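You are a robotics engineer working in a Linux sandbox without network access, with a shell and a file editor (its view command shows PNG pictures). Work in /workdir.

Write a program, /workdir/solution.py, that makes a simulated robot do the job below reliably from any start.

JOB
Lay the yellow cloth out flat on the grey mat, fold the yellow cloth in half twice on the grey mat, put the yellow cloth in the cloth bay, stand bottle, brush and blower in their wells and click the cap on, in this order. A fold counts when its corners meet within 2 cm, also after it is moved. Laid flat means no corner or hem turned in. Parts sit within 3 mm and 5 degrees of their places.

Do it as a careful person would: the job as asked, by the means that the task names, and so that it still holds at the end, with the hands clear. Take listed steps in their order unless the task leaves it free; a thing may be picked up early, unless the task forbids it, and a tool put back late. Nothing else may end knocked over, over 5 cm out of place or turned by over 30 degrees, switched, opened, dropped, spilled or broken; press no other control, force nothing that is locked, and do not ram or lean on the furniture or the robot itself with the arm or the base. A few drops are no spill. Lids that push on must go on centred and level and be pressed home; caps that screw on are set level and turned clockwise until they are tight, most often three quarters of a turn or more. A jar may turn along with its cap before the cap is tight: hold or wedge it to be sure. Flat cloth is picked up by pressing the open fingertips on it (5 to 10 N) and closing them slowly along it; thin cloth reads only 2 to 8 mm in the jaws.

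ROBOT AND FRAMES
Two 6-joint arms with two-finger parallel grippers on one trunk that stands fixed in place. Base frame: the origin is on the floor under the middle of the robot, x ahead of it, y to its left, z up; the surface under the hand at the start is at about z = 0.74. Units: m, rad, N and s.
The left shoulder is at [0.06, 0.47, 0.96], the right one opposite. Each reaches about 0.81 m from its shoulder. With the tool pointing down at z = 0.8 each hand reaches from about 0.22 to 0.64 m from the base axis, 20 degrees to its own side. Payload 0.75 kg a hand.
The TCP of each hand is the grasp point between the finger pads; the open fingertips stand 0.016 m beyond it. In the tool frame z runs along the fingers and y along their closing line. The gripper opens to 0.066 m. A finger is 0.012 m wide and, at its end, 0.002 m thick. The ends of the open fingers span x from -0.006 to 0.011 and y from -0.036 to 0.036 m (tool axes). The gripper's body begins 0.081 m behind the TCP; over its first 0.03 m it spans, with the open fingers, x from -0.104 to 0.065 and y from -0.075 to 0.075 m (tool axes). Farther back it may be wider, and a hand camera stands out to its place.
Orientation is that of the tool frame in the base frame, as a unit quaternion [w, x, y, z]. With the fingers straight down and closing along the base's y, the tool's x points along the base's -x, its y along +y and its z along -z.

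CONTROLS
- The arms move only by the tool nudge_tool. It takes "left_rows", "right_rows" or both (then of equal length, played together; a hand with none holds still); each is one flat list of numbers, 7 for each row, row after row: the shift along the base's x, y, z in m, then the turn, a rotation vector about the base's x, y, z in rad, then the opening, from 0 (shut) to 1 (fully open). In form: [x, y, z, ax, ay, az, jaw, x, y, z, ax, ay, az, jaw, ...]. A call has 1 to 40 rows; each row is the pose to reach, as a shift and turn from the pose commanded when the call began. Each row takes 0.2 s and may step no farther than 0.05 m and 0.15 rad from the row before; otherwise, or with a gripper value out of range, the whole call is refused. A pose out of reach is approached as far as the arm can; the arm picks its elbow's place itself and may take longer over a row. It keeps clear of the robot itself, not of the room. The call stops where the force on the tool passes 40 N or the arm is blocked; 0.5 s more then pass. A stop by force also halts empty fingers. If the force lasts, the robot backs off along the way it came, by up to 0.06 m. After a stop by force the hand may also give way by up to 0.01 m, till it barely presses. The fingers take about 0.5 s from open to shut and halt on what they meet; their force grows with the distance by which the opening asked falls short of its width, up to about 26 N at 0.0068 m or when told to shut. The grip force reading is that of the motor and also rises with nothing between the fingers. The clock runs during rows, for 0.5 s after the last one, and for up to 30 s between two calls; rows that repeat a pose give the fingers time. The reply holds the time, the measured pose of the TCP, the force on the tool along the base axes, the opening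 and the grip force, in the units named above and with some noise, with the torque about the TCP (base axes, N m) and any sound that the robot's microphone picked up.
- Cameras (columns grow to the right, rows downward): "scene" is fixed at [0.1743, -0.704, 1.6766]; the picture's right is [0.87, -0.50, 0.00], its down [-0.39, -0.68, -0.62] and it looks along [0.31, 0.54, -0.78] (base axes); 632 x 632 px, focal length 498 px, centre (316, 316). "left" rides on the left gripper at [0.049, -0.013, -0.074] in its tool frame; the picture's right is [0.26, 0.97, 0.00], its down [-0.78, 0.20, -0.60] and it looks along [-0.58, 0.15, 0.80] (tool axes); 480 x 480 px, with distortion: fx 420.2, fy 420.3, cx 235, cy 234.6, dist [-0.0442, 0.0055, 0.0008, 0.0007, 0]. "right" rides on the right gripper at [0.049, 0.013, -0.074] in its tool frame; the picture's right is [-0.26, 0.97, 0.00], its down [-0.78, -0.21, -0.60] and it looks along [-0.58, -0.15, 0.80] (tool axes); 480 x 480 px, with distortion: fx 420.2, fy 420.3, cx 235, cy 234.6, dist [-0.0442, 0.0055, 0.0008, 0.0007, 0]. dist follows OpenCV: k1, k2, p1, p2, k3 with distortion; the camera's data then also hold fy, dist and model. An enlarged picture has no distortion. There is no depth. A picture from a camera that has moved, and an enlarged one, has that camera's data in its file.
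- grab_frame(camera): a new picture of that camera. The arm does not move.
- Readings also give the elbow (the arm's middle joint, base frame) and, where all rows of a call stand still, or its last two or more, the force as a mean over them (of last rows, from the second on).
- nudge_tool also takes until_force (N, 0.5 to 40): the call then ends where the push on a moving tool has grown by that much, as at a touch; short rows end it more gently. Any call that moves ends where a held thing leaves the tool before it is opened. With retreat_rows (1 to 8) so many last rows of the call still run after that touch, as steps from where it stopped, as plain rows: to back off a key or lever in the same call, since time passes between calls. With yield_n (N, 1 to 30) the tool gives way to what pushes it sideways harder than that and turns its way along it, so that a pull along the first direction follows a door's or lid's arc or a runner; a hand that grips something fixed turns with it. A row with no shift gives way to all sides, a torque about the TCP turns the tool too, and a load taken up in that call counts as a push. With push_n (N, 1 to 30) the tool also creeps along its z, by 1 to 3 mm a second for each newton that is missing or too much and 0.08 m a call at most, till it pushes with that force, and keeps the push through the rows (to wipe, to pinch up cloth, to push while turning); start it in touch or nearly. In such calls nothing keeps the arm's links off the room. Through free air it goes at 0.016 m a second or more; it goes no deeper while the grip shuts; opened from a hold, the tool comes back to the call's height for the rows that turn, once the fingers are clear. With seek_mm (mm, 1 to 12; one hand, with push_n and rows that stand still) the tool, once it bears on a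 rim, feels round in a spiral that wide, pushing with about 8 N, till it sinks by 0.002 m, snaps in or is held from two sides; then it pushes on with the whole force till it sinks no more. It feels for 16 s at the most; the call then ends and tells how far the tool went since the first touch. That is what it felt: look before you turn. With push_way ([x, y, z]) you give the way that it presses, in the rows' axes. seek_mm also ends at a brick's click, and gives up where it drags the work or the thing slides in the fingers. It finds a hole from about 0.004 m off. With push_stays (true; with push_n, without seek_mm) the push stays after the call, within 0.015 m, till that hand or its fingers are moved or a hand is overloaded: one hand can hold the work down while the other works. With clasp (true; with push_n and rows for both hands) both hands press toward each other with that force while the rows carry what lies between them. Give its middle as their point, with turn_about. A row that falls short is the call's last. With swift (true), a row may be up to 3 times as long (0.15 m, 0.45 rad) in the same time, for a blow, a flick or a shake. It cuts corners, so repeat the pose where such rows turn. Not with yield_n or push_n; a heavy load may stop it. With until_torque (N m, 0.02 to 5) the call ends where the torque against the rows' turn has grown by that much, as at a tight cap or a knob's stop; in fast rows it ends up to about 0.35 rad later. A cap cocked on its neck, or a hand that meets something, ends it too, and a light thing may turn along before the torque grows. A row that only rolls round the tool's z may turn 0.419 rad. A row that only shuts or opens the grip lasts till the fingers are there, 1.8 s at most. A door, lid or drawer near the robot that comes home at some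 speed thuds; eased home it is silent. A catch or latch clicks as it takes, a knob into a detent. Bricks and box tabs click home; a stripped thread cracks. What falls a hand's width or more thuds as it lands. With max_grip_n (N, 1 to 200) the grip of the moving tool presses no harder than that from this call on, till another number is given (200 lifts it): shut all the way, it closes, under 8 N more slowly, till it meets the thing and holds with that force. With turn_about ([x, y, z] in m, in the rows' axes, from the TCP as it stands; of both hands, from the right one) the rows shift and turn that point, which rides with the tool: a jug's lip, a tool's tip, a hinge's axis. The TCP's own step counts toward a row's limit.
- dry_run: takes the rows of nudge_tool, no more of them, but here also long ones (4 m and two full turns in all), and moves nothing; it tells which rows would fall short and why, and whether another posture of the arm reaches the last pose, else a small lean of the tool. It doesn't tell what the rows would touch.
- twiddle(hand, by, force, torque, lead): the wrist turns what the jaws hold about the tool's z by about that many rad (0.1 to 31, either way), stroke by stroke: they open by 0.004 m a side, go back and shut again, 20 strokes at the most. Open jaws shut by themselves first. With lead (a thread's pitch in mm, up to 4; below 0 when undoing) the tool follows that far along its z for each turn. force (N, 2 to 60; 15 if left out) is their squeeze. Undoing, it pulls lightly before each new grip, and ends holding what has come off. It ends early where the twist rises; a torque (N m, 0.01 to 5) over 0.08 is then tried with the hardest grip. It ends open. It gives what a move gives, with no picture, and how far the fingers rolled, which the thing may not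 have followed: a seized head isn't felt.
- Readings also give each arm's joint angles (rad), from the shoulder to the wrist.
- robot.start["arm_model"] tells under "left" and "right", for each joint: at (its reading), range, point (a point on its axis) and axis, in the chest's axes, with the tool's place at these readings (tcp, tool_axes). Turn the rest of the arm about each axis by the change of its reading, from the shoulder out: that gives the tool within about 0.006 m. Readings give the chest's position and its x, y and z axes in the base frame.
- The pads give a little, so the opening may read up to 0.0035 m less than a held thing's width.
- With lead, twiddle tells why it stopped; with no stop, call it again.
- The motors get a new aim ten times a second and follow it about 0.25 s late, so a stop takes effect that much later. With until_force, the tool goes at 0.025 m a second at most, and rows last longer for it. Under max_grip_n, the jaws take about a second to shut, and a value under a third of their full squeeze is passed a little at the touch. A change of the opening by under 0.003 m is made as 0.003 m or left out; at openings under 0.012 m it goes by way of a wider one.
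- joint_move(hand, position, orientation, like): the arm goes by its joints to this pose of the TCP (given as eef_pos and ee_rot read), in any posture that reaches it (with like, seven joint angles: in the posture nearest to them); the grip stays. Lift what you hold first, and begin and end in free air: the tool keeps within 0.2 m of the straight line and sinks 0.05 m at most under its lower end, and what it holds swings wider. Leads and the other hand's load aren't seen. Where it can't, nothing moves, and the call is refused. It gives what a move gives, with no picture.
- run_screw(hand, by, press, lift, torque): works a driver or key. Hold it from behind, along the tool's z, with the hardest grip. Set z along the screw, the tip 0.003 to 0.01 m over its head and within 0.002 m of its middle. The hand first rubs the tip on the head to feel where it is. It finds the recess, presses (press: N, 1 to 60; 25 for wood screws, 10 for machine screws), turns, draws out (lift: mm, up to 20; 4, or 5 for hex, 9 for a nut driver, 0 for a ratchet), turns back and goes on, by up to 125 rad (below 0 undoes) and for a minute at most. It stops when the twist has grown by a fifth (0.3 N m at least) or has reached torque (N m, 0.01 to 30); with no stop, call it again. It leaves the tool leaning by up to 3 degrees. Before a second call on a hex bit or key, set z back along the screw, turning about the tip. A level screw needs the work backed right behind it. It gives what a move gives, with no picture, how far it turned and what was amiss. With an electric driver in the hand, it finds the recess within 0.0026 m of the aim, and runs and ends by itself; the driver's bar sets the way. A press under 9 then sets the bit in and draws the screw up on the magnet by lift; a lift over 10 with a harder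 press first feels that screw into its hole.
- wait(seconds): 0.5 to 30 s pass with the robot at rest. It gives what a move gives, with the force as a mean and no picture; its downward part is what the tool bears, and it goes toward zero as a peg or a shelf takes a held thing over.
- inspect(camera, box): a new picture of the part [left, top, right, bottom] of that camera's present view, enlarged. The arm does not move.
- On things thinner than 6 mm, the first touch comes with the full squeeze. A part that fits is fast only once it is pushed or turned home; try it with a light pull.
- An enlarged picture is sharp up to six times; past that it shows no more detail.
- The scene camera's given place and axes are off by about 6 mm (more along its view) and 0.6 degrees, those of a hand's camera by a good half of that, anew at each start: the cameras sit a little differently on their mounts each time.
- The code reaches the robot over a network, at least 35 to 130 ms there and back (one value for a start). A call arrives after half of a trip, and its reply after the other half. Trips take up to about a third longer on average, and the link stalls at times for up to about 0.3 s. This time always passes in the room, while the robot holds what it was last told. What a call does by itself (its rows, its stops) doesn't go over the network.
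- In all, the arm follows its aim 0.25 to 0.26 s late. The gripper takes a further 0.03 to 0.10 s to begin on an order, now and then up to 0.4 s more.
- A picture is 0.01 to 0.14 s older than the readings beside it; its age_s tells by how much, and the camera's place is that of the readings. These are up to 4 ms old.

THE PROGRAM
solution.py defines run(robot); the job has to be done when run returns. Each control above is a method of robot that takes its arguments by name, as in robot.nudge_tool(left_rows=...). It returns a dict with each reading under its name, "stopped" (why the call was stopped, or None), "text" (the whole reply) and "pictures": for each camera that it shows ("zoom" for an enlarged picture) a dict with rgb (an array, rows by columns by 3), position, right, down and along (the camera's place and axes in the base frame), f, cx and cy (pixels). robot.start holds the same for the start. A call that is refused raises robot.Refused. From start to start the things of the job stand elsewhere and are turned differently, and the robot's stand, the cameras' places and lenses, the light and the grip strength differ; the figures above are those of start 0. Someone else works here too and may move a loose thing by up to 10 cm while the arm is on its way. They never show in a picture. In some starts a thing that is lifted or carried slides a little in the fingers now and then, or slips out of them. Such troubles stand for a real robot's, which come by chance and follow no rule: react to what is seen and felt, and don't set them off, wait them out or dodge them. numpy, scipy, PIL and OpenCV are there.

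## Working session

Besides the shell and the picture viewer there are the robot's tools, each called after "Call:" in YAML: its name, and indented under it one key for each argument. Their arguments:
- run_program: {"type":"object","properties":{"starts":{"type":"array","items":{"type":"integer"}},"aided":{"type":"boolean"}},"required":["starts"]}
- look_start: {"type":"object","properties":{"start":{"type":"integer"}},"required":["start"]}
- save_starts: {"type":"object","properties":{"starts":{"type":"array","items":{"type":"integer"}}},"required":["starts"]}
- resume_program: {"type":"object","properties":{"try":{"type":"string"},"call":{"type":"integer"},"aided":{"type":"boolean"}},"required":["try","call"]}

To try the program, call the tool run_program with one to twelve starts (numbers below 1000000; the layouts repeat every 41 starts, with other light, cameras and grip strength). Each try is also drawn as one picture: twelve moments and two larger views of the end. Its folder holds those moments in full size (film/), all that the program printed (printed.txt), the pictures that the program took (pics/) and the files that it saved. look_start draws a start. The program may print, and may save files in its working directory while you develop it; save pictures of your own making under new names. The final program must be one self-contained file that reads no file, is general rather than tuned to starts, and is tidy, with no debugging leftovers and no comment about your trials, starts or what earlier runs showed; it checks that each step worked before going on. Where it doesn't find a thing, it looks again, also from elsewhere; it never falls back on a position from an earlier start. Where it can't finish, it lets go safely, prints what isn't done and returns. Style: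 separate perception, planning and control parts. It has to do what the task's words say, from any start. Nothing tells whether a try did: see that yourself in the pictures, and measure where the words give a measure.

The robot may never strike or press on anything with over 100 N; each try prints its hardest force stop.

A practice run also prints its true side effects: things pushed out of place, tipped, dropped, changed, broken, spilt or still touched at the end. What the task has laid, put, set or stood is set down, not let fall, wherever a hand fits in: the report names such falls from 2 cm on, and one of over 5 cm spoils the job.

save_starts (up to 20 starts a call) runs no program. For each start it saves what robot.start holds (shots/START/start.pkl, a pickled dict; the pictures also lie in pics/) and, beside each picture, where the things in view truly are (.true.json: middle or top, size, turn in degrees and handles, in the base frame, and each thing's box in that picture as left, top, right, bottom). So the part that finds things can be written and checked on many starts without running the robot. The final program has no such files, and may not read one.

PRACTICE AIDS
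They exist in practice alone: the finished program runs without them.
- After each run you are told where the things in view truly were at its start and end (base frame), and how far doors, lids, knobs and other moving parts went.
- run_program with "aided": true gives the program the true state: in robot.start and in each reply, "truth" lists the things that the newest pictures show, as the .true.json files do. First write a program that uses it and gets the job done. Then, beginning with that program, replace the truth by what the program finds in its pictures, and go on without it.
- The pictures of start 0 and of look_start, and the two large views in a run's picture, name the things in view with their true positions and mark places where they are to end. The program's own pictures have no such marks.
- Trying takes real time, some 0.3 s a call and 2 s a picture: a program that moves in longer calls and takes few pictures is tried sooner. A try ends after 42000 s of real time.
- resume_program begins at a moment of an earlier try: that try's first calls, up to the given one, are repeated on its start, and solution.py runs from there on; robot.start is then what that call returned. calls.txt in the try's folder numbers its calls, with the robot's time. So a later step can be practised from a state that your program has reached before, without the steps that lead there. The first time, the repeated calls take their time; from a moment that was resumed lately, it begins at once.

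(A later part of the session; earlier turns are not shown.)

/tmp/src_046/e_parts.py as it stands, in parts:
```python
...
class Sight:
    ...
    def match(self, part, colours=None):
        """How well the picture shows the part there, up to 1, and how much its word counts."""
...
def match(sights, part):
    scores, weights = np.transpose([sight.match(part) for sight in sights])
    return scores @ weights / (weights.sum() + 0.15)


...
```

Call:
run_program:
  starts: [0,2,4,5,7,8,10,11,12,13,14,16]
  aided: true

```text
start 0: the program ran to its end; ended at 438 s after 240 calls; force stops 1, the hardest at 40 N; side effects: none; picture: runs/048_start0/film.png
truly, at the start (base frame, m): yellow cloth middle [0.488, 0.143, 0.76], its own corners [[0.402, 0.215, 0.747], [0.42, 0.145, 0.741], [0.536, 0.032, 0.741], [0.519, 0.241, 0.741]], 21% lying open; cloth bay top [0.473, -0.47, 0.752], turned -90.0 degrees; screen cleaner bottle middle [0.336, -0.267, 0.756], turned 178.0 degrees; red vent brush middle [0.323, -0.398, 0.79], turned -38.0 degrees; black dust blower middle [0.329, -0.565, 0.798], turned -90.0 degrees; blue spray cap middle [0.304, -0.499, 0.762], turned 94.0 degrees; cleaning board middle [0.467, -0.47, 0.744], turned -90.0 degrees; blue cleaning case middle [0.502, -0.47, 0.762], turned -90.0 degrees
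truly, at the end (base frame, m): yellow cloth middle [0.438, -0.08, 0.743], its own corners [[0.595, -0.017, 0.753], [0.593, -0.041, 0.741], [0.284, -0.044, 0.741], [0.283, -0.013, 0.747]], 47% lying open; grey mat top [0.485, -0.12, 0.74], turned -90.0 degrees; cloth bay top [0.473, -0.47, 0.752], turned -90.0 degrees; screen cleaner bottle middle [0.361, -0.647, 0.791], turned -162.0 degrees; red vent brush middle [0.33, -0.425, 0.79], turned -38.0 degrees; black dust blower middle [0.329, -0.565, 0.798], turned -90.0 degrees; blue spray cap middle [0.304, -0.499, 0.762], turned 94.0 degrees; cleaning board middle [0.467, -0.47, 0.744], turned -90.0 degrees; blue cleaning case middle [0.502, -0.47, 0.762], turned -90.0 degrees
None 18:59:15
[96] cfg None 0.008
[211] spreading: the corner is no longer there
[356] steps ['draw', 'plough', 'plough', 'draw'] skew 0.5 [28, 2, 1, 33]
[356] FLAT after 260 0.91 sides [260, 318, 274, 297] skew -0.8 z [11, 3, 2, 32] at [496, -87]
[393] f1 lead -0.0055 top-bottom far/near [2, 24, 12] [-4, 33, 7] sheet [309, 145, 330, 141] 8 [4, 3, 2, 4] 209
[433] FAILED f2 the strip's far end is out of reach ['f2', 'fold_second']
real 2579

start 2: the program ran to its end; ended at 434 s after 262 calls; force stops 1, the hardest at 40 N; side effects: none; picture: runs/048_start2/film.png
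truly, at the start (base frame, m): yellow cloth middle [0.498, 0.123, 0.76], its own corners [[0.409, 0.2, 0.75], [0.433, 0.126, 0.741], [0.521, 0.012, 0.742], [0.519, 0.205, 0.752]], 24% lying open; cloth bay top [0.473, -0.47, 0.752], turned -90.0 degrees; screen cleaner bottle middle [0.323, -0.343, 0.799], turned 158.0 degrees; red vent brush middle [0.329, -0.498, 0.79], turned -90.0 degrees; black dust blower middle [0.329, -0.565, 0.798], turned -90.0 degrees; blue spray cap middle [0.329, -0.44, 0.762], turned -90.0 degrees; cleaning board middle [0.467, -0.47, 0.744], turned -90.0 degrees; blue cleaning case middle [0.502, -0.47, 0.762], turned -90.0 degrees; white lead plug middle [0.596, -0.643, 0.752], turned 0.0 degrees
truly, at the end (base frame, m): yellow cloth middle [0.445, -0.091, 0.745], its own corners [[0.607, -0.05, 0.741], [0.605, -0.02, 0.744], [0.293, -0.002, 0.741], [0.295, -0.022, 0.741]], 48% lying open; grey mat top [0.485, -0.12, 0.74], turned -90.0 degrees; cloth bay top [0.473, -0.47, 0.752], turned -90.0 degrees; screen cleaner bottle middle [0.365, -0.645, 0.791], turned 113.0 degrees; red vent brush middle [0.329, -0.498, 0.79], turned -90.0 degrees; black dust blower middle [0.329, -0.565, 0.798], turned -90.0 degrees; blue spray cap middle [0.329, -0.44, 0.762], turned -90.0 degrees; cleaning board middle [0.467, -0.47, 0.744], turned -90.0 degrees; blue cleaning case middle [0.502, -0.47, 0.762], turned -90.0 degrees
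None 18:59:50
[65] cfg 2.0 0.014
[354] steps ['draw', 'plough', 'draw', 'unskew'] skew -1.0 [8, 4, 3, 2]
[354] FLAT after 288 0.99 sides [309, 316, 316, 307] skew -1.9 z [15, 3, 2, 1] at [478, -92]
[390] f1 lead -0.0055 top-bottom far/near [-3, 34, 4] [-6, 15, 3] sheet [319, 150, 329, 154] 14 [6, 3, 11, 5] 230
[429] FAILED f2 the strip's far end is out of reach ['f2', 'fold_second']
real 2414

start 4: the program ran to its end; ended at 402 s after 212 calls; force stops 0; side effects: none; picture: runs/048_start4/film.png
truly, at the start (base frame, m): yellow cloth middle [0.505, 0.271, 0.76], its own corners [[0.425, 0.334, 0.746], [0.443, 0.252, 0.741], [0.537, 0.158, 0.741], [0.524, 0.376, 0.741]], 20% lying open; grey mat top [0.485, -0.12, 0.74], turned -90.0 degrees; cloth bay top [0.473, -0.47, 0.752], turned -90.0 degrees; screen cleaner bottle middle [0.306, -0.376, 0.799], turned 46.0 degrees; red vent brush middle [0.329, -0.498, 0.79], turned -90.0 degrees; black dust blower middle [0.329, -0.565, 0.798], turned -90.0 degrees; blue spray cap middle [0.27, -0.447, 0.752], turned -90.0 degrees; cleaning board middle [0.467, -0.47, 0.744], turned -90.0 degrees; blue cleaning case middle [0.502, -0.47, 0.762], turned -90.0 degrees
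truly, at the end (base frame, m): yellow cloth middle [0.393, -0.135, 0.757], its own corners [[0.432, -0.098, 0.741], [0.346, -0.132, 0.745], [0.4, -0.05, 0.745], [0.35, -0.075, 0.741]], 17% lying open; grey mat top [0.485, -0.12, 0.74], turned -90.0 degrees; cloth bay top [0.473, -0.47, 0.752], turned -90.0 degrees; screen cleaner bottle middle [0.328, -0.426, 0.799], turned 30.0 degrees; red vent brush middle [0.329, -0.498, 0.79], turned -90.0 degrees; black dust blower middle [0.329, -0.565, 0.798], turned -90.0 degrees; blue spray cap middle [0.27, -0.447, 0.752], turned -90.0 degrees
None 18:59:17
[65] cfg 4.0 0.008
[214] spreading: the cloth's corners are out of reach
[254] spreading: the cloth slipped out
[290] spreading: the cloth slipped out
[316] spreading: no second corner is in reach
[332] spreading: the corner is no longer there
[354] spreading: no second corner is in reach
[388] spreading: no second corner is in reach
[401] timeup 0.17 sides [92, 58, 56, 57] skew 1.7 z [5, 1, 5, 1] at [378, -85]
real 2747

start 5: the program ran to its end; ended at 417 s after 204 calls; force stops 0; side effects: none; picture: runs/048_start5/film.png
truly, at the start (base frame, m): yellow cloth middle [0.557, 0.2, 0.76], its own corners [[0.459, 0.251, 0.748], [0.493, 0.176, 0.741], [0.633, 0.125, 0.741], [0.574, 0.313, 0.741]], 23% lying open; grey mat top [0.485, -0.12, 0.74], turned -90.0 degrees; cloth bay top [0.473, -0.47, 0.752], turned -90.0 degrees; screen cleaner bottle middle [0.288, -0.275, 0.756], turned 1.0 degrees; red vent brush middle [0.31, -0.492, 0.79], turned 47.0 degrees; black dust blower middle [0.329, -0.565, 0.798], turned -90.0 degrees; blue spray cap middle [0.415, -0.321, 0.752], turned 3.0 degrees; cleaning board middle [0.467,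 -0.47, 0.744], turned -90.0 degrees; blue cleaning case middle [0.502, -0.47, 0.762], turned -90.0 degrees; leaflet middle [0.789, -0.162, 0.873], turned -84.0 degrees
truly, at the end (base frame, m): yellow cloth middle [0.4, -0.092, 0.758], its own corners [[0.432, -0.035, 0.748], [0.444, -0.101, 0.807], [0.424, -0.046, 0.751], [0.421, -0.087, 0.756]], 13% lying open; grey mat top [0.485, -0.12, 0.74], turned -90.0 degrees; cloth bay top [0.473, -0.47, 0.752], turned -90.0 degrees; screen cleaner bottle middle [0.328, -0.425, 0.799], turned -140.0 degrees; red vent brush middle [0.31, -0.492, 0.79], turned 47.0 degrees; black dust blower middle [0.329, -0.565, 0.798], turned -90.0 degrees; blue spray cap middle [0.363, -0.646, 0.754], turned 44.0 degrees
None 18:59:19
[112] cfg None 0.014
[302] spreading: no second corner is in reach
[335] spreading: no second corner is in reach
[370] spreading: no second corner is in reach
[400] spreading: no second corner is in reach
[416] timeup 0.13 sides [27, 67, 14, 41] skew -0.7 z [16, 67, 8, 11] at [427, -63]
real 2620

start 7: the program ran to its end; ended at 430 s after 226 calls; force stops 0; side effects: none; picture: runs/048_start7/film.png
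truly, at the start (base frame, m): yellow cloth middle [0.58, 0.338, 0.759], its own corners [[0.463, 0.362, 0.747], [0.513, 0.298, 0.741], [0.648, 0.248, 0.742], [0.602, 0.436, 0.741]], 28% lying open; cloth bay top [0.473, -0.37, 0.752], turned -90.0 degrees; screen cleaner bottle middle [0.307, -0.289, 0.799], turned -148.0 degrees; red vent brush middle [0.304, -0.39, 0.79], turned 98.0 degrees; black dust blower middle [0.328, -0.486, 0.798], turned -170.0 degrees; blue spray cap middle [0.329, -0.34, 0.762], turned -90.0 degrees; cleaning board middle [0.467, -0.37, 0.744], turned -90.0 degrees; blue cleaning case middle [0.502, -0.37, 0.762], turned -90.0 degrees; white lead plug middle [0.596, -0.543, 0.752], turned 0.0 degrees; grey lead plug middle [0.583, -0.603, 0.752], turned -2.0 degrees; white lead middle [0.69, -0.543, 0.751]
truly, at the end (base frame, m): yellow cloth middle [0.497, -0.093, 0.743], its own corners [[0.392, -0.239, 0.743], [0.614, -0.227, 0.744], [0.658, 0.052, 0.742], [0.407, 0.062, 0.755]], 82% lying open; grey mat top [0.485, -0.02, 0.74], turned -90.0 degrees; cloth bay top [0.473, -0.37, 0.752], turned -90.0 degrees; screen cleaner bottle middle [0.313, -0.569, 0.791], turned -149.0 degrees; red vent brush middle [0.304, -0.39, 0.79], turned 98.0 degrees; black dust blower middle [0.328, -0.486, 0.798], turned -170.0 degrees; blue spray cap middle [0.329, -0.34, 0.762], turned -90.0 degrees; cleaning board middle [0.467, -0.37, 0.744], turned -90.0 degrees; blue cleaning case middle [0.502, -0.37, 0.762], turned -90.0 degrees
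None 18:59:16
[65] cfg 2.0 0.008
[430] timeup 0.82 sides [222, 282, 251, 301] skew 5.0 z [3, 4, 2, 15] at [516, -87]
real 2844

start 8: the program ran to its end; ended at 407 s after 250 calls; force stops 0; side effects: none; picture: runs/048_start8/film.png
truly, at the start (base frame, m): yellow cloth middle [0.563, 0.185, 0.759], its own corners [[0.476, 0.257, 0.749], [0.483, 0.171, 0.742], [0.614, 0.102, 0.741], [0.568, 0.3, 0.741]], 26% lying open; grey mat top [0.485, -0.12, 0.74], turned -90.0 degrees; cloth bay top [0.473, -0.47, 0.752], turned -90.0 degrees; screen cleaner bottle middle [0.305, -0.344, 0.799], turned 175.0 degrees; red vent brush middle [0.422, -0.644, 0.75], turned 2.0 degrees; black dust blower middle [0.331, -0.578, 0.798], turned -141.0 degrees; blue spray cap middle [0.334, -0.479, 0.762], turned 136.0 degrees; cleaning board middle [0.467, -0.47, 0.744], turned -90.0 degrees; blue cleaning case middle [0.502, -0.47, 0.762], turned -90.0 degrees
truly, at the end (base frame, m): yellow cloth middle [0.468, -0.08, 0.744], its own corners [[0.311, -0.236, 0.744], [0.529, -0.165, 0.751], [0.633, 0.069, 0.746], [0.33, 0.073, 0.756]], 88% lying open; grey mat top [0.485, -0.12, 0.74], turned -90.0 degrees; cloth bay top [0.473, -0.47, 0.752], turned -90.0 degrees; screen cleaner bottle middle [0.312, -0.668, 0.791], turned 174.0 degrees; red vent brush middle [0.422, -0.644, 0.75], turned 2.0 degrees; black dust blower middle [0.331, -0.578, 0.798], turned -141.0 degrees; blue spray cap middle [0.334, -0.479, 0.762], turned 136.0 degrees
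None 18:59:49
[65] cfg 4.0 0.014
[407] timeup 0.88 sides [229, 256, 303, 310] skew 17.1 z [4, 11, 6, 16] at [450, -63]
real 2300

start 10: the program ran to its end; ended at 281 s after 156 calls; force stops 0; side effects: none; picture: runs/048_start10/film.png
truly, at the start (base frame, m): yellow cloth middle [0.464, 0.261, 0.76], its own corners [[0.377, 0.327, 0.753], [0.397, 0.269, 0.741], [0.473, 0.144, 0.741], [0.481, 0.348, 0.755]], 22% lying open; grey mat top [0.435, -0.07, 0.74], turned -90.0 degrees; cloth bay top [0.423, -0.42, 0.752], turned -90.0 degrees; screen cleaner bottle middle [0.279, -0.325, 0.799], turned -90.0 degrees; red vent brush middle [0.279, -0.448, 0.79], turned -90.0 degrees; black dust blower middle [0.283, -0.547, 0.798], turned -178.0 degrees; blue spray cap middle [0.274, -0.375, 0.762], turned 98.0 degrees; cleaning board middle [0.417, -0.42, 0.744], turned -90.0 degrees; blue cleaning case middle [0.452, -0.42, 0.762], turned -90.0 degrees
truly, at the end (base frame, m): yellow cloth middle [0.435, -0.089, 0.744], its own corners [[0.598, -0.036, 0.741], [0.591, -0.028, 0.75], [0.281, -0.003, 0.741], [0.286, -0.014, 0.741]], 48% lying open; grey mat top [0.435, -0.07, 0.74], turned -90.0 degrees; cloth bay top [0.423, -0.42, 0.752], turned -90.0 degrees; screen cleaner bottle middle [0.315, -0.646, 0.791], turned -151.0 degrees; red vent brush middle [0.279, -0.448, 0.79], turned -90.0 degrees; black dust blower middle [0.283, -0.547, 0.798], turned -178.0 degrees; blue spray cap middle [0.274, -0.375, 0.762], turned 98.0 degrees; cleaning board middle [0.417, -0.42, 0.744], turned -90.0 degrees; blue cleaning case middle [0.452, -0.42, 0.762], turned -90.0 degrees; leaflet middle [0.762, -0.113, 0.873], turned -99.0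 degrees
None 18:59:19
[66] cfg None 0.008
[191] steps ['draw'] skew 0.7 [10, 2, 3, 6]
[191] FLAT after 125 0.98 sides [300, 313, 313, 310] skew 1.5 z [7, 10, 1, 5] at [462, -60]
[234] f1 lead -0.0055 top-bottom far/near [-7, 7, 9] [2, -16, 0] sheet [324, 162, 320, 133] 13 [4, 2, 1, 2] 125
[277] FAILED f2 the strip's far end is out of reach ['f2', 'fold_second']
real 1830

start 11: the program ran to its end; ended at 411 s after 224 calls; force stops 0; side effects: none; picture: runs/048_start11/film.png
truly, at the start (base frame, m): yellow cloth middle [0.58, 0.243, 0.76], its own corners [[0.476, 0.276, 0.752], [0.536, 0.187, 0.742], [0.666, 0.153, 0.741], [0.55, 0.329, 0.741]], 22% lying open; grey mat top [0.485, -0.12, 0.74], turned -90.0 degrees; cloth bay top [0.473, -0.47, 0.752], turned -90.0 degrees; screen cleaner bottle middle [0.311, -0.372, 0.799], turned 149.0 degrees; red vent brush middle [0.329, -0.498, 0.79], turned -90.0 degrees; black dust blower middle [0.329, -0.565, 0.798], turned -90.0 degrees; cleaning board middle [0.467, -0.47, 0.744], turned -90.0 degrees; blue cleaning case middle [0.502, -0.47, 0.762], turned -90.0 degrees; leaflet middle [0.743, -0.071, 0.873], turned -79.0 degrees; white lead plug middle [0.596, -0.643, 0.752], turned 0.0 degrees
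truly, at the end (base frame, m): yellow cloth middle [0.383, -0.12, 0.741], its own corners [[0.239, 0.043, 0.744], [0.229, -0.256, 0.72], [0.485, -0.282, 0.741], [0.522, 0.029, 0.741]], 88% lying open; grey mat top [0.485, -0.12, 0.74], turned -90.0 degrees; cloth bay top [0.473, -0.47, 0.752], turned -90.0 degrees; screen cleaner bottle middle [0.363, -0.644, 0.791], turned 119.0 degrees; red vent brush middle [0.329, -0.498, 0.79], turned -90.0 degrees; black dust blower middle [0.329, -0.565, 0.798], turned -90.0 degrees; blue spray cap middle [0.326, -0.421, 0.762], turned -81.0 degrees
None 18:59:51
[66] cfg 2.0 0.014
[411] timeup 0.88 sides [257, 313, 283, 299] skew 0.1 z [-20, 1, 1, 4] at [365, -120]
real 2511

start 12: the program ran to its end; ended at 387 s after 210 calls; force stops 1, the hardest at 40 N; side effects: none; picture: runs/048_start12/film.png
truly, at the start (base frame, m): yellow cloth middle [0.496, 0.2, 0.758], its own corners [[0.406, 0.276, 0.748], [0.415, 0.19, 0.741], [0.523, 0.085, 0.742], [0.531, 0.287, 0.768]], 25% lying open; grey mat top [0.485, -0.12, 0.74], turned -90.0 degrees; cloth bay top [0.473, -0.47, 0.752], turned -90.0 degrees; screen cleaner bottle middle [0.329, -0.436, 0.799], turned -13.0 degrees; red vent brush middle [0.329, -0.498, 0.79], turned -90.0 degrees; black dust blower middle [0.329, -0.565, 0.798], turned -90.0 degrees; blue spray cap middle [0.272, -0.353, 0.752], turned 89.0 degrees; cleaning board middle [0.467, -0.47, 0.744], turned -90.0 degrees; blue cleaning case middle [0.502, -0.47, 0.762], turned -90.0 degrees
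truly, at the end (base frame, m): yellow cloth middle [0.443, -0.081, 0.744], its own corners [[0.605, -0.023, 0.741], [0.599, -0.011, 0.741], [0.287, 0.003, 0.751], [0.291, -0.003, 0.743]], 50% lying open; grey mat top [0.485, -0.12, 0.74], turned -90.0 degrees; cloth bay top [0.473, -0.47, 0.752], turned -90.0 degrees; screen cleaner bottle middle [0.329, -0.436, 0.799], turned -13.0 degrees; red vent brush middle [0.329, -0.498, 0.79], turned -90.0 degrees; black dust blower middle [0.329, -0.565, 0.798], turned -90.0 degrees; blue spray cap middle [0.272, -0.353, 0.752], turned 89.0 degrees; cleaning board middle [0.467, -0.47, 0.744], turned -90.0 degrees; blue cleaning case middle [0.502, -0.47, 0.762], turned -90.0 degrees
truly, parts that move: brown carton front bottom flap turns from 90 (shut) to 0 (open) degrees: 0 at the start, 0 to 0 on the way, 0 at the end; brown carton back bottom flap turns from 90 (shut) to 0 (open) degrees: 0 at the start, 0 to 0 on the way, 0 at the end; brown carton right bottom flap turns from 90 (shut) to 0 (open) degrees: -0 at the start, -0 to -0 on the way, -0 at the end
None 18:59:19
[34] cfg 4.0 0.008
[49] spreading: the corner is no longer there
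[296] steps ['draw', 'unskew', 'unskew'] skew -1.5 [1, 9, 2, 2]
[296] FLAT after 262 0.99 sides [313, 313, 310, 314] skew -0.5 z [3, 1, 4, 2] at [466, -86]
[340] f1 lead -0.0055 top-bottom far/near [6, -13, 0] [-1, 9, 5] sheet [314, 170, 322, 142] 8 [3, 12, 11, 4] 178
[382] FAILED f2 the strip's far end is out of reach ['f2', 'fold_second']
real 2405

start 13: the program ran to its end; ended at 412 s after 240 calls; force stops 0; side effects: none; picture: runs/048_start13/film.png
truly, at the start (base frame, m): yellow cloth middle [0.495, 0.179, 0.758], its own corners [[0.402, 0.247, 0.741], [0.406, 0.154, 0.741], [0.58, 0.13, 0.741], [0.496, 0.273, 0.744]], 23% lying open; grey mat top [0.485, -0.12, 0.74], turned -90.0 degrees; cloth bay top [0.473, -0.47, 0.752], turned -90.0 degrees; screen cleaner bottle middle [0.332, -0.35, 0.799], turned 47.0 degrees; red vent brush middle [0.3, -0.515, 0.79], turned 78.0 degrees; black dust blower middle [0.331, -0.586, 0.798], turned -2.0 degrees; blue spray cap middle [0.31, -0.463, 0.762], turned 76.0 degrees; blue cleaning case middle [0.502, -0.47, 0.762], turned -90.0 degrees; cleaning board middle [0.467, -0.47, 0.744], turned -90.0 degrees; white lead plug middle [0.596, -0.643, 0.752], turned 0.0 degrees; white lead middle [0.69, -0.643, 0.751]; grey lead plug middle [0.583, -0.703, 0.752], turned -2.0 degrees; leaflet middle [0.845, -0.188, 0.873], turned -99.0 degrees
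truly, at the end (base frame, m): yellow cloth middle [0.526, -0.105, 0.746], its own corners [[0.6, -0.032, 0.741], [0.602, -0.019, 0.745], [0.6, -0.017, 0.745], [0.524, -0.065, 0.745]], 26% lying open; grey mat top [0.485, -0.12, 0.74], turned -90.0 degrees; cloth bay top [0.473, -0.47, 0.752], turned -90.0 degrees; screen cleaner bottle middle [0.315, -0.669, 0.791], turned 46.0 degrees; red vent brush middle [0.3, -0.515, 0.79], turned 78.0 degrees; black dust blower middle [0.331, -0.586, 0.798], turned -2.0 degrees; blue spray cap middle [0.31, -0.463, 0.762], turned 76.0 degrees; cleaning board middle [0.467, -0.47, 0.744], turned -90.0 degrees; blue cleaning case middle [0.502, -0.47, 0.762], turned -90.0 degrees
None 18:59:50
[67] cfg None 0.014
[290] steps ['draw', 'iron', 'draw', 'plough', 'plough', 'draw'] skew 0.8 [1, 2, 3, 2]
[290] FLAT after 223 0.97 sides [313, 312, 310, 314] skew 1.2 z [3, 7, 4, 3] at [478, -84]
[333] f1 lead -0.0055 top-bottom far/near [-2, 9, 9] [3, 32, 2] sheet [325, 159, 314, 159] 9 [7, 2, 2, 3] 186
[412] f2 (-0.004, -0.003, 0.014) max 91 near-far [-40, -14, 2] sheet [162, 180, 148, 161] 12 [1, 1, 1, 2] 240
real 2410

start 14: the program ran to its end; ended at 514 s after 320 calls; force stops 0; side effects: none; picture: runs/048_start14/film.png
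truly, at the start (base frame, m): yellow cloth middle [0.481, 0.189, 0.758], its own corners [[0.365, 0.205, 0.751], [0.416, 0.128, 0.744], [0.585, 0.161, 0.741], [0.435, 0.284, 0.742]], 23% lying open; cloth bay top [0.473, -0.47, 0.752], turned -90.0 degrees; screen cleaner bottle middle [0.333, -0.438, 0.799], turned 14.0 degrees; red vent brush middle [0.329, -0.498, 0.79], turned -90.0 degrees; black dust blower middle [0.301, -0.596, 0.798], turned 112.0 degrees; blue spray cap middle [0.265, -0.492, 0.752], turned -93.0 degrees; cleaning board middle [0.467, -0.47, 0.744], turned -90.0 degrees; blue cleaning case middle [0.502, -0.47, 0.762], turned -90.0 degrees; white lead plug middle [0.596, -0.643, 0.752], turned 0.0 degrees; grey lead plug middle [0.583, -0.703, 0.752], turned -2.0 degrees
truly, at the end (base frame, m): yellow cloth middle [0.524, -0.087, 0.747], its own corners [[0.594, -0.036, 0.741], [0.557, -0.024, 0.741], [0.594, 0.013, 0.741], [0.515, -0.06, 0.745]], 27% lying open; grey mat top [0.485, -0.12, 0.74], turned -90.0 degrees; cloth bay top [0.473, -0.47, 0.752], turned -90.0 degrees; screen cleaner bottle middle [0.333, -0.438, 0.799], turned 14.0 degrees; red vent brush middle [0.329, -0.498, 0.79], turned -90.0 degrees; black dust blower middle [0.301, -0.596, 0.798], turned 112.0 degrees; blue spray cap middle [0.265, -0.492, 0.752], turned -93.0 degrees; cleaning board middle [0.467, -0.47, 0.744], turned -90.0 degrees; blue cleaning case middle [0.502, -0.47, 0.762], turned -90.0 degrees
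None 18:59:47
[32] cfg 2.0 0.008
[402] timeup 0.98 sides [289, 294, 305, 298] skew 6.7 z [4, 1, 1, 13] at [466, -76]
[439] f1 lead -0.0055 top-bottom far/near [34, -12, 0] [-13, 21, 1] sheet [326, 162, 315, 153] 15 [5, 4, 20, 2] 266
[513] f2 (-0.004, -0.003, 0.008) max 108 near-far [-21, 7, 2] sheet [160, 171, 159, 166] 12 [3, 16, 0, 7] 320
real 2960

start 16: the program ran to its end; ended at 558 s after 332 calls; force stops 1, the hardest at 40 N; side effects: none; picture: runs/048_start16/film.png
truly, at the start (base frame, m): yellow cloth middle [0.41, 0.174, 0.76], its own corners [[0.318, 0.222, 0.747], [0.342, 0.174, 0.741], [0.465, 0.068, 0.743], [0.413, 0.272, 0.741]], 21% lying open; grey mat top [0.435, -0.17, 0.74], turned -90.0 degrees; cloth bay top [0.423, -0.52, 0.752], turned -90.0 degrees; screen cleaner bottle middle [0.279, -0.425, 0.799], turned -90.0 degrees; red vent brush middle [0.383, -0.38, 0.782], turned -71.0 degrees; black dust blower middle [0.276, -0.584, 0.798], turned 170.0 degrees; blue spray cap middle [0.279, -0.49, 0.762], turned -90.0 degrees; cleaning board middle [0.417, -0.52, 0.744], turned -90.0 degrees; blue cleaning case middle [0.452, -0.52, 0.762], turned -90.0 degrees; leaflet middle [0.74, -0.3, 0.873], turned -99.0 degrees
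truly, at the end (base frame, m): yellow cloth middle [0.405, -0.507, 0.758], its own corners [[0.486, -0.432, 0.763], [0.472, -0.451, 0.759], [0.476, -0.435, 0.753], [0.486, -0.438, 0.756]], 25% lying open; grey mat top [0.435, -0.17, 0.74], turned -90.0 degrees; cloth bay top [0.423, -0.52, 0.752], turned -90.0 degrees; screen cleaner bottle middle [0.313, -0.696, 0.791], turned -105.0 degrees; red vent brush middle [0.388, -0.695, 0.782], turned -85.0 degrees; black dust blower middle [0.276, -0.584, 0.798], turned 170.0 degrees; blue spray cap middle [0.279, -0.49, 0.762], turned -90.0 degrees; cleaning board middle [0.417, -0.52, 0.744], turned -90.0 degrees; blue cleaning case middle [0.452, -0.52, 0.762], turned -90.0 degrees; white lead plug middle [0.546, -0.693, 0.752], turned 0.0 degrees; grey lead plug middle [0.533, -0.753, 0.752], turned -2.0 degrees; white lead middle [0.64, -0.693, 0.751]; blue lead plug middle [0.503, -0.808, 0.752], turned -4.0 degrees; leaflet middle [0.74, -0.3, 0.873], turned -99.0 degrees; lead board middle [0.64, -0.748, 0.744], turned -90.0 degrees; grey lead middle [0.64, -0.753, 0.751]
None 18:59:46
[89] cfg 4.0 0.014
[239] spreading: the cloth's corners are out of reach
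[416] timeup 0.95 sides [308, 308, 304, 302] skew -2.2 z [7, 1, 1, 7] at [427, -133]
[458] f1 lead -0.0055 top-bottom far/near [1, 16, 2] [5, -6, 8] sheet [315, 171, 315, 143] 8 [9, 11, 6, 8] 264
[530] f2 (-0.004, -0.003, 0.014) max 29 near-far [-8, 16, 5] sheet [157, 176, 156, 158] 12 [2, 16, 4, 7] 318
[558] st max 24 [57, 81, 758] outline [96, 98]
real 3126
```

```bash
cd /workdir; cat > dev/story.py <<'EOF'
import sys,re
for a in sys.argv[1:]:
    run=a.split(':')[0].replace('_','_start'); lo,hi=[float(x) for x in (a.split(':')+['0','9999'])[1:3]] if a.count(':')==2 else (0,9999)
    print('==',a); line=''
    for l in open(f'/workdir/runs/{run}/log.txt'):
        m=re.match(r'\[(\d+) (\d+)\] +(.*)',l)
        if not m or not lo<=float(m[2])<=hi: continue
        t,s=m[2],m[3]
        if s.startswith('pinched'): line+=' pinch '+' '.join('%s%s@%s/%.1f'%(h,c,dd,float(o)*1000) for h,c,dd,o in re.findall(r"'(\w)': \((\d), (\d+), \[.*?\], ([\d.]+)\)",s))
        elif s.startswith('stretched'): line+=' str '+s.split()[1]
        elif s.startswith('outline'):
            m2=re.match(r'outline area ([\d.]+) open ([\d.]+) sides (\[.*?\]) skew (\S+) z (\[.*?\])',s)
            line+=f'\n {t}: A{m2[1]} sk{m2[4]} z{m2[5]}'.replace(', ',',') if m2 else f'\n {t}: A'+s.split()[2]
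        elif s.startswith('square'): line+=' '+re.sub(r'square support ([\d.]+) skew (\S+) corners (\[.*?\]) faults (.*)',r'sup\1 q\2 \3 \4',s).replace(', ',',').replace(': ',':')
        elif s.startswith('true corners'): line+=' T'+str([int(b) for a_,b in re.findall(r'\((-?\d+), (\d+)\)',s)]).replace(' ','')
        elif s.startswith('ACT'): line+=' => '+('lay'+(' FLIP' if "'flip': 1" in s else '' if 'flip' in s else ' (opposite)') if 'spread_once' in s else s[4:].split(' lean')[0])
        elif s.startswith(('spreading','STOP','FAILED')): line+=' !!'+s[:60]
    print(line[1:])
EOF
python dev/story.py 048_0 048_2 048_4 048_5 048_7 048_8
```

```text
== 048_0
 99: A0.21 pinch l0@29/2.3
 129: A0.27 pinch r0@28/5.0
 153: A0.43 pinch r0@27/1.7 l3@23/2.6 str 261 => lay
 205: A0.83 sk5.2 z[1,1,5,6] !!spreading: the corner is no longer there
 215: A0.83 sk5.2 z[1,1,5,6] pinch l2@5/3.3 r1@4/3.6 => lay FLIP
 258: A0.90 sk-3.5 z[12,3,1,33] sup0.75 q-1.7 [36,5,4,34] {0:36,48:34} T[61,4,3,36] => draw [76, 6]
 277: A0.92 sk-2.8 z[11,6,2,33] sup0.70 q-1.2 [34,1,1,34] {0:34,48:34} T[60,5,2,37] => plough [0, 48]
 306: A0.91 sk-3.1 z[12,6,2,34] sup0.71 q-1.5 [35,1,2,33] {0:35,48:33} T[61,4,1,36] => plough [0, 48]
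 332: A0.91 sk-1.1 z[11,6,2,31] sup0.74 q-1.2 [33,2,1,32] {0:33,48:32} T[55,4,1,42] => draw [80, -12]
 356: A0.92 sk-0.8 z[11,3,2,32] sup0.70 q-0.5 [28,2,1,33] {0:28,48:33} T[53,3,1,42] pinch l2@120/2.3 r1@99/2.3
 393: A0.47 !!STOP stopped in row 5 (right hand): the force on the tool pa !!FAILED f2 the strip's far end is out of reach ['f2', 'fold_s
== 048_2
 71: A0.23 pinch l0@28/2.0
 100: A0.32 pinch r0@14/7.4
 124: A0.38 pinch r0@21/7.4 l3@5/3.5 str 247 => lay
 163: A0.78 sk9.8 z[35,1,2,1] sup0.53 q5.0 [81,3,6,70] {0:81,48:70,25:13} T[78,24,7,88] => draw [104, -17]
 184: A0.92 sk6.3 z[13,1,2,2] sup0.64 q5.0 [35,2,6,19] {0:35,48:19} T[33,31,5,16] => plough [0, 48]
 209: A0.97 sk5.8 z[5,1,2,1] sup0.76 q0.0 [5,32,3,4] {16:32} T[4,61,2,4] => iron 16 32
 229: A0.87 sk16.6 z[5,3,2,1] pinch l3@22/2.7 r0@18/2.7 => lay
 271: A0.97 sk-0.1 z[17,3,2,3] sup0.76 q3.0 [19,4,7,5] {0:19} T[19,6,6,5] => draw [51, -1]
 292: A0.99 sk-0.5 z[17,3,2,3] sup0.89 q0.7 [11,5,4,4] {0:11} T[12,6,4,4] => plough [0]
 313: A0.99 sk0.1 z[14,3,1,2] sup0.94 q1.2 [7,3,6,3] {} T[6,5,5,4] => draw [41, 45]
 334: A0.99 sk0.3 z[15,3,2,3] sup0.92 q1.5 [10,4,6,5] {} T[9,4,5,4] => unskew 3.5
 354: A1.00 sk-1.9 z[15,3,2,1] sup0.94 q-1.0 [8,4,3,2] {} T[7,4,3,4] pinch l2@143/2.3 r0@111/2.3
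 390: A0.50 !!STOP stopped in row 4 (right hand): the force on the tool pa !!FAILED f2 the strip's far end is out of reach ['f2', 'fold_s
== 048_4
 72: A0.22 pinch l0@29/2.0
 104: A0.33 pinch r0@23/2.0
 123: A0.36 pinch r0@23/2.0 l1@11/3.1 str 226 => lay
 167: A0.62 pinch l3@18/3.7 r0@13/2.2 str 220 => lay
 214: A0.62 sup0.45 q-3.0 [41,4,67,108] {0:41,32:67,48:108,43:86} T[37,30,142,103] !!spreading: the cloth's corners are out of reach
 217: A0.63 pinch l2@70/0.0 r1@1/3.6 !!STOP stopped in row 3 (left hand): the held thing left the t pinch l2@57/4.8 r1@1/3.6 !!STOP stopped in row 25 (left hand): the held thing left the  !!spreading: the cloth slipped out
 272: A0.24 pinch r2@40/4.1 !!STOP stopped in row 5 (right hand): the held thing left the  !!spreading: the cloth slipped out
 297: A0.24 pinch r2@35/2.4
 316: A0.07 !!spreading: no second corner is in reach
 328: A0.20 !!spreading: the corner is no longer there
 337: A0.20 pinch r3@36/1.4
 354: A0.10 !!spreading: no second corner is in reach
 367: A0.15 pinch r2@18/4.9
 388: A0.09 !!spreading: no second corner is in reach
 401: A0.15
== 048_5
 118: A0.23 pinch l0@37/2.4
 148: A0.30 pinch r0@27/2.7
 172: A0.35 pinch r0@28/2.0 l3@18/3.1 str 264 => lay
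 224: A0.75 sk17.1 z[1,1,4,8] pinch l2@11/2.7 r1@48/5.4 !!STOP stopped in row 10 (left hand): the held thing left the  => lay FLIP
 273: A0.31 pinch r3@5/3.1
 302: A0.02 !!spreading: no second corner is in reach
 314: A0.28 pinch r0@55/4.1
 335: A0.11 !!spreading: no second corner is in reach
 348: A0.23 pinch r3@24/3.1
 370: A0.08 !!spreading: no second corner is in reach
 382: A0.21 pinch r1@67/3.7
 400: A0.12 !!spreading: no second corner is in reach
 416: A0.12
== 048_7
 70: A0.28 pinch l0@33/2.7
 101: A0.41 pinch r0@27/3.8
 123: A0.45 pinch r0@26/1.9 l2@9/1.5 str 363 => lay (opposite)
 161: A0.45 pinch l3@3/2.5 r0@24/2.1 str 234 => lay
 205: A0.81 sk17.0 z[3,1,3,1] pinch l2@12/2.5 r1@23/3.8 => lay FLIP
 250: A0.66 pinch l2@34/4.4 r1@25/4.2 => lay
 288: A0.63 pinch l3@23/2.7 r0@18/3.2 => lay FLIP
 338: A0.85 sk7.2 z[3,2,2,24] sup0.59 q0.0 [39,41,6,52] {0:39,16:41,48:52} T[75,51,2,76] => draw [124, -4]
 356: A0.86 sk6.8 z[3,2,2,24] sup0.56 q0.0 [42,36,6,54] {0:42,16:36,48:54} T[77,49,2,79] => plough [0, 16, 48]
 395: A0.85 sk5.8 z[3,2,2,23] sup0.63 q0.7 [46,36,7,50] {0:46,16:36,48:50} T[73,37,4,71] => plough [0, 16, 48]
 430: A0.82 sk5.0 z[3,4,2,15]
== 048_8
 72: A0.26 pinch l0@30/2.8
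 101: A0.32 pinch r0@31/3.2
 125: A0.42 pinch r0@31/1.6 l3@20/2.8 str 262 => lay
 173: A0.68 pinch l3@16/3.2 r0@25/4.0 str 272 => lay
 216: A0.85 sk9.6 z[2,1,10,1] sup0.56 q0.2 [27,35,2,32] {0:27,16:35,48:32} T[22,70,5,26] => draw [78, -2]
 238: A0.99 sk9.0 z[5,1,6,1] sup0.83 q1.2 [4,34,1,2] {16:34} T[1,69,4,1] => iron 16 34
 259: A0.90 sk16.7 z[5,12,6,1] pinch l3@21/2.2 r0@25/1.8 => lay
 292: A0.94 sk10.5 z[13,1,5,11] sup0.69 q-1.5 [2,39,3,28] {16:39,48:28} T[5,74,4,20] => draw [64, -15]
 313: A0.98 sk9.6 z[7,1,5,11] sup0.83 q0.8 [3,32,3,12] {16:32,48:12} T[3,65,5,8] => iron 16 32
 333: A0.90 sk17.0 z[8,22,5,11] pinch l3@24/2.4 r0@13/2.0 => lay
 366: A0.94 sk10.4 z[1,1,5,20] sup0.69 q-1.2 [6,40,2,29] {16:40,48:29} T[6,74,4,24] => draw [63, -13]
 386: A0.99 sk9.5 z[4,1,5,16] sup0.81 q1.5 [4,31,3,13] {16:31,48:13} T[3,64,5,8] => iron 16 31
 407: A0.90 sk17.1 z[4,11,6,16]
```

```bash
cd /workdir; python dev/story.py 048_10 048_11 048_12 048_13 048_14 048_16
```

```text
== 048_10
 72: A0.20 pinch l1@27/3.0
 102: A0.39 pinch r0@21/3.0
 126: A0.46 pinch r0@21/2.7 l3@21/2.7 str 268 => lay
 171: A0.94 sk1.6 z[9,9,1,9] sup0.67 q3.0 [28,2,5,10] {0:28,48:10} T[22,8,2,5] => draw [81, 6]
 191: A0.98 sk1.5 z[7,10,1,5] sup0.90 q0.7 [10,2,3,6] {0:10} T[7,9,2,3] pinch l3@113/2.3 r0@136/7.6
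 234: A0.49 !!FAILED f2 the strip's far end is out of reach ['f2', 'fold_s
== 048_11
 72: A0.22 pinch l0@37/3.6
 102: A0.50 pinch r0@33/0.0 pinch r0@40/1.4
 129: A0.59 pinch r0@46/1.4 l3@23/3.2 str 266 => lay
 176: A0.66 pinch l3@23/3.2 r2@18/2.8 => lay FLIP
 223: A0.87 sk-0.8 z[24,1,4,31] sup0.72 q0.8 [41,9,5,38] {0:41,16:9,48:38} T[57,7,3,37] => draw [63, 9]
 244: A0.92 sk-1.1 z[24,1,5,31] sup0.73 q1.0 [35,9,1,27] {0:35,48:27} T[57,6,4,34] => plough [0, 48]
 268: A0.90 sk-2.6 z[23,1,5,25] sup0.73 q0.2 [40,10,2,28] {0:40,48:28,59:30} T[63,7,4,38] => plough [0, 48]
 296: A0.80 sk-2.8 z[-53,1,5,9] pinch l0@13/3.2 r1@14/2.2 => lay FLIP
 342: A0.93 sk-1.2 z[24,1,1,2] sup0.72 q2.0 [44,7,7,16] {0:44,48:16} T[49,35,21,15] => draw [38, 10]
 361: A0.94 sk-0.6 z[24,1,1,2] sup0.69 q3.5 [46,6,8,11] {0:46,48:11} T[51,32,20,11] => plough [0, 48]
 383: A0.92 sk-3.1 z[25,1,1,4] sup0.75 q0.3 [45,1,4,18] {0:45,48:18,59:26} T[48,26,20,17] => plough [0, 48]
 411: A0.82 sk0.1 z[-20,1,1,4]
== 048_12
 44: A0.25 !!spreading: the corner is no longer there
 53: A0.24 pinch l0@28/2.5
 94: A0.37 pinch r0@24/3.8
 117: A0.44 pinch r0@24/1.4 l3@23/2.9 str 262 => lay
 161: A0.81 sk11.6 z[2,1,6,10] sup0.49 q1.0 [20,74,3,8] {0:20,16:74,9:62} T[22,101,5,3] => draw [54, 6]
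 188: A0.84 sk9.7 z[1,1,5,7] pinch l3@22/2.9 r0@18/3.1 => lay
 230: A0.92 sk1.2 z[1,1,5,9] sup0.66 q2.2 [21,13,8,6] {0:21,16:13} T[18,18,8,2] => draw [49, -11]
 253: A0.99 sk0.8 z[2,1,4,5] sup0.82 q0.8 [6,5,1,4] {} T[2,5,3,2] => unskew 4.8
 275: A0.98 sk-2.0 z[4,1,4,2] sup0.89 q-2.7 [4,8,2,3] {} T[2,8,4,2] => unskew -2.7
 296: A1.00 sk-0.5 z[3,1,4,2] sup0.93 q-1.5 [1,9,2,2] {} T[4,8,5,1] pinch l2@143/2.3 r0@142/1.6
 340: A0.50 !!STOP stopped in row 5 (right hand): the force on the tool pa !!FAILED f2 the strip's far end is out of reach ['f2', 'fold_s
== 048_13
 74: A0.21 pinch l0@31/4.1
 104: A0.29 pinch r0@26/2.7
 126: A0.33 pinch r0@28/2.7 l3@21/6.1 str 293 => lay
 181: A0.76 sk1.8 z[2,8,1,1] sup0.45 q3.5 [46,26,47,68] {0:46,16:26,32:47,48:68,44:22} T[40,52,80,66] => draw [101, -8]
 200: A0.89 sk-2.1 z[4,8,1,3] sup0.55 q1.0 [3,40,58,6] {16:40,32:58,24:32} T[0,49,89,6]
 205: A0.89 sk-2.1 z[4,8,1,3] sup0.56 q1.7 [30,22,38,26] {0:30,16:22,32:38,48:26} T[29,45,66,25] => draw [-54, 10]
 228: A0.97 sk-2.8 z[3,8,1,3] sup0.82 q1.0 [2,10,44,3] {32:44} T[1,16,56,1] => plough [32]
 249: A0.97 sk1.0 z[3,8,4,3] sup0.84 q1.8 [5,11,29,5] {16:11,32:29} T[2,17,32,2] => plough [16]
 268: A1.00 sk0.6 z[3,7,4,3] sup0.94 q0.5 [2,1,10,4] {} T[1,5,10,2] => draw [15, -15]
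 290: A1.01 sk1.2 z[3,7,4,3] sup0.92 q0.8 [1,2,3,2] {} T[1,5,5,1] pinch l2@132/2.0 r0@142/2.4
 333: A0.52
 412: A0.28
== 048_14
 42: A0.21 pinch l0@35/1.7
 71: A0.38 pinch r0@34/2.4
 95: A0.48 pinch r0@34/2.0 l3@23/3.1 str 264 => lay
 143: A0.89 sk-2.1 z[3,1,1,10] sup0.48 q0.5 [21,26,45,25] {0:21,16:26,32:45,48:25} T[18,42,68,20] => draw [72, -2]
 164: A0.94 sk-2.9 z[5,1,1,6] sup0.67 q1.8 [9,20,51,5] {16:20,32:51} T[5,38,83,2] => iron 16 20
 182: A0.93 sk-1.8 z[5,1,1,6] sup0.63 q2.0 [9,25,55,5] {16:25,32:55} T[4,43,81,3] => draw [-59, -6]
 206: A0.98 sk5.6 z[4,1,2,3] sup0.88 q0.5 [4,28,7,5] {16:28} T[7,46,8,5] => iron 16 28
 225: A0.95 sk8.8 z[4,1,1,3] sup0.79 q0.2 [3,49,8,5] {16:49} T[8,71,7,5] => draw [57, -4]
 247: A0.98 sk7.4 z[4,1,2,3] sup0.85 q2.0 [6,27,5,1] {16:27} T[2,49,5,1] => unskew 4.0
 267: A1.00 sk5.7 z[4,1,2,3] sup0.87 q1.8 [5,22,4,0] {16:22} T[1,41,5,6] => draw [-41, -11]
 290: A0.97 sk6.1 z[4,1,2,3] sup0.84 q1.5 [4,28,9,5] {16:28} T[7,46,10,9] => draw [57, -6]
 313: A1.00 sk6.0 z[4,1,2,3] sup0.89 q1.2 [3,21,5,3] {16:21} T[3,39,4,1] => draw [-49, -5]
 336: A0.98 sk5.7 z[3,1,2,3] pinch l3@24/3.1 r0@27/3.1 => lay
 380: A0.95 sk8.0 z[6,1,2,7] sup0.67 q-0.8 [6,25,3,25] {16:25,48:25} T[3,45,5,29] => draw [61, -7]
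 402: A0.99 sk6.7 z[4,1,1,13] pinch l3@138/2.4 r0@117/2.7
 439: A0.51
 513: A0.28
== 048_16
 94: A0.19 pinch l2@23/8.7
 122: A0.27 pinch r2@23/2.9
 146: A0.45 pinch r2@24/2.0 l1@7/8.3 str 266 => lay
 190: A0.61 pinch l0@4/2.6 r3@22/2.9 str 266 => lay FLIP
 239: A0.69 sup0.49 q-2.8 [34,8,66,106] {0:34,32:66,48:106} T[42,5,112,127] !!spreading: the cloth's corners are out of reach
 242: A0.70 pinch l1@25/8.1 r2@24/2.3 => lay FLIP
 288: A0.96 sk-0.7 z[10,1,1,3] sup0.75 q-2.5 [12,11,10,25] {0:12,16:11,32:10,48:25} T[10,7,13,28] => draw [58, -13]
 309: A0.97 sk-0.6 z[11,1,1,7] sup0.84 q-1.0 [12,7,6,15] {0:12,48:15} T[9,4,4,16] => plough [0, 48]
 330: A0.99 sk0.1 z[9,1,1,1] sup0.90 q-1.2 [6,7,6,16] {48:16} T[3,2,4,16] => plough [48]
 350: A0.93 sk0.3 z[9,1,1,1] sup0.75 q-1.5 [24,7,6,23] {0:24,48:23} T[3,4,3,17] => plough [0]
 372: A0.83 sk2.0 z[-33,1,1,-31] sup0.72 q-0.5 [54,6,6,53] {0:54,48:53} T[20,4,3,40] => draw [115, -35]
 396: A1.00 sk0.0 z[8,1,1,10] sup0.84 q-0.5 [4,4,5,11] {} T[3,2,4,10] => unskew 3.5
 416: A0.96 sk-2.2 z[7,1,1,7] pinch l1@136/7.7 r2@137/8.5
 458: A0.50 !!STOP stopped in row 4 (right hand): the force on the tool pa
 530: A0.26 pinch r2@125/3.8
 558: A0.26
```

```bash
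cd /workdir/dev; python corners2.py /tmp/c.png 4 0.21 048_0:205 048_0:258 048_0:277 048_0:306 048_8:173 048_8:216 048_8:238 048_8:259 048_11:176 048_11:244 048_7:205 048_7:356
```

```text
(no output)
```

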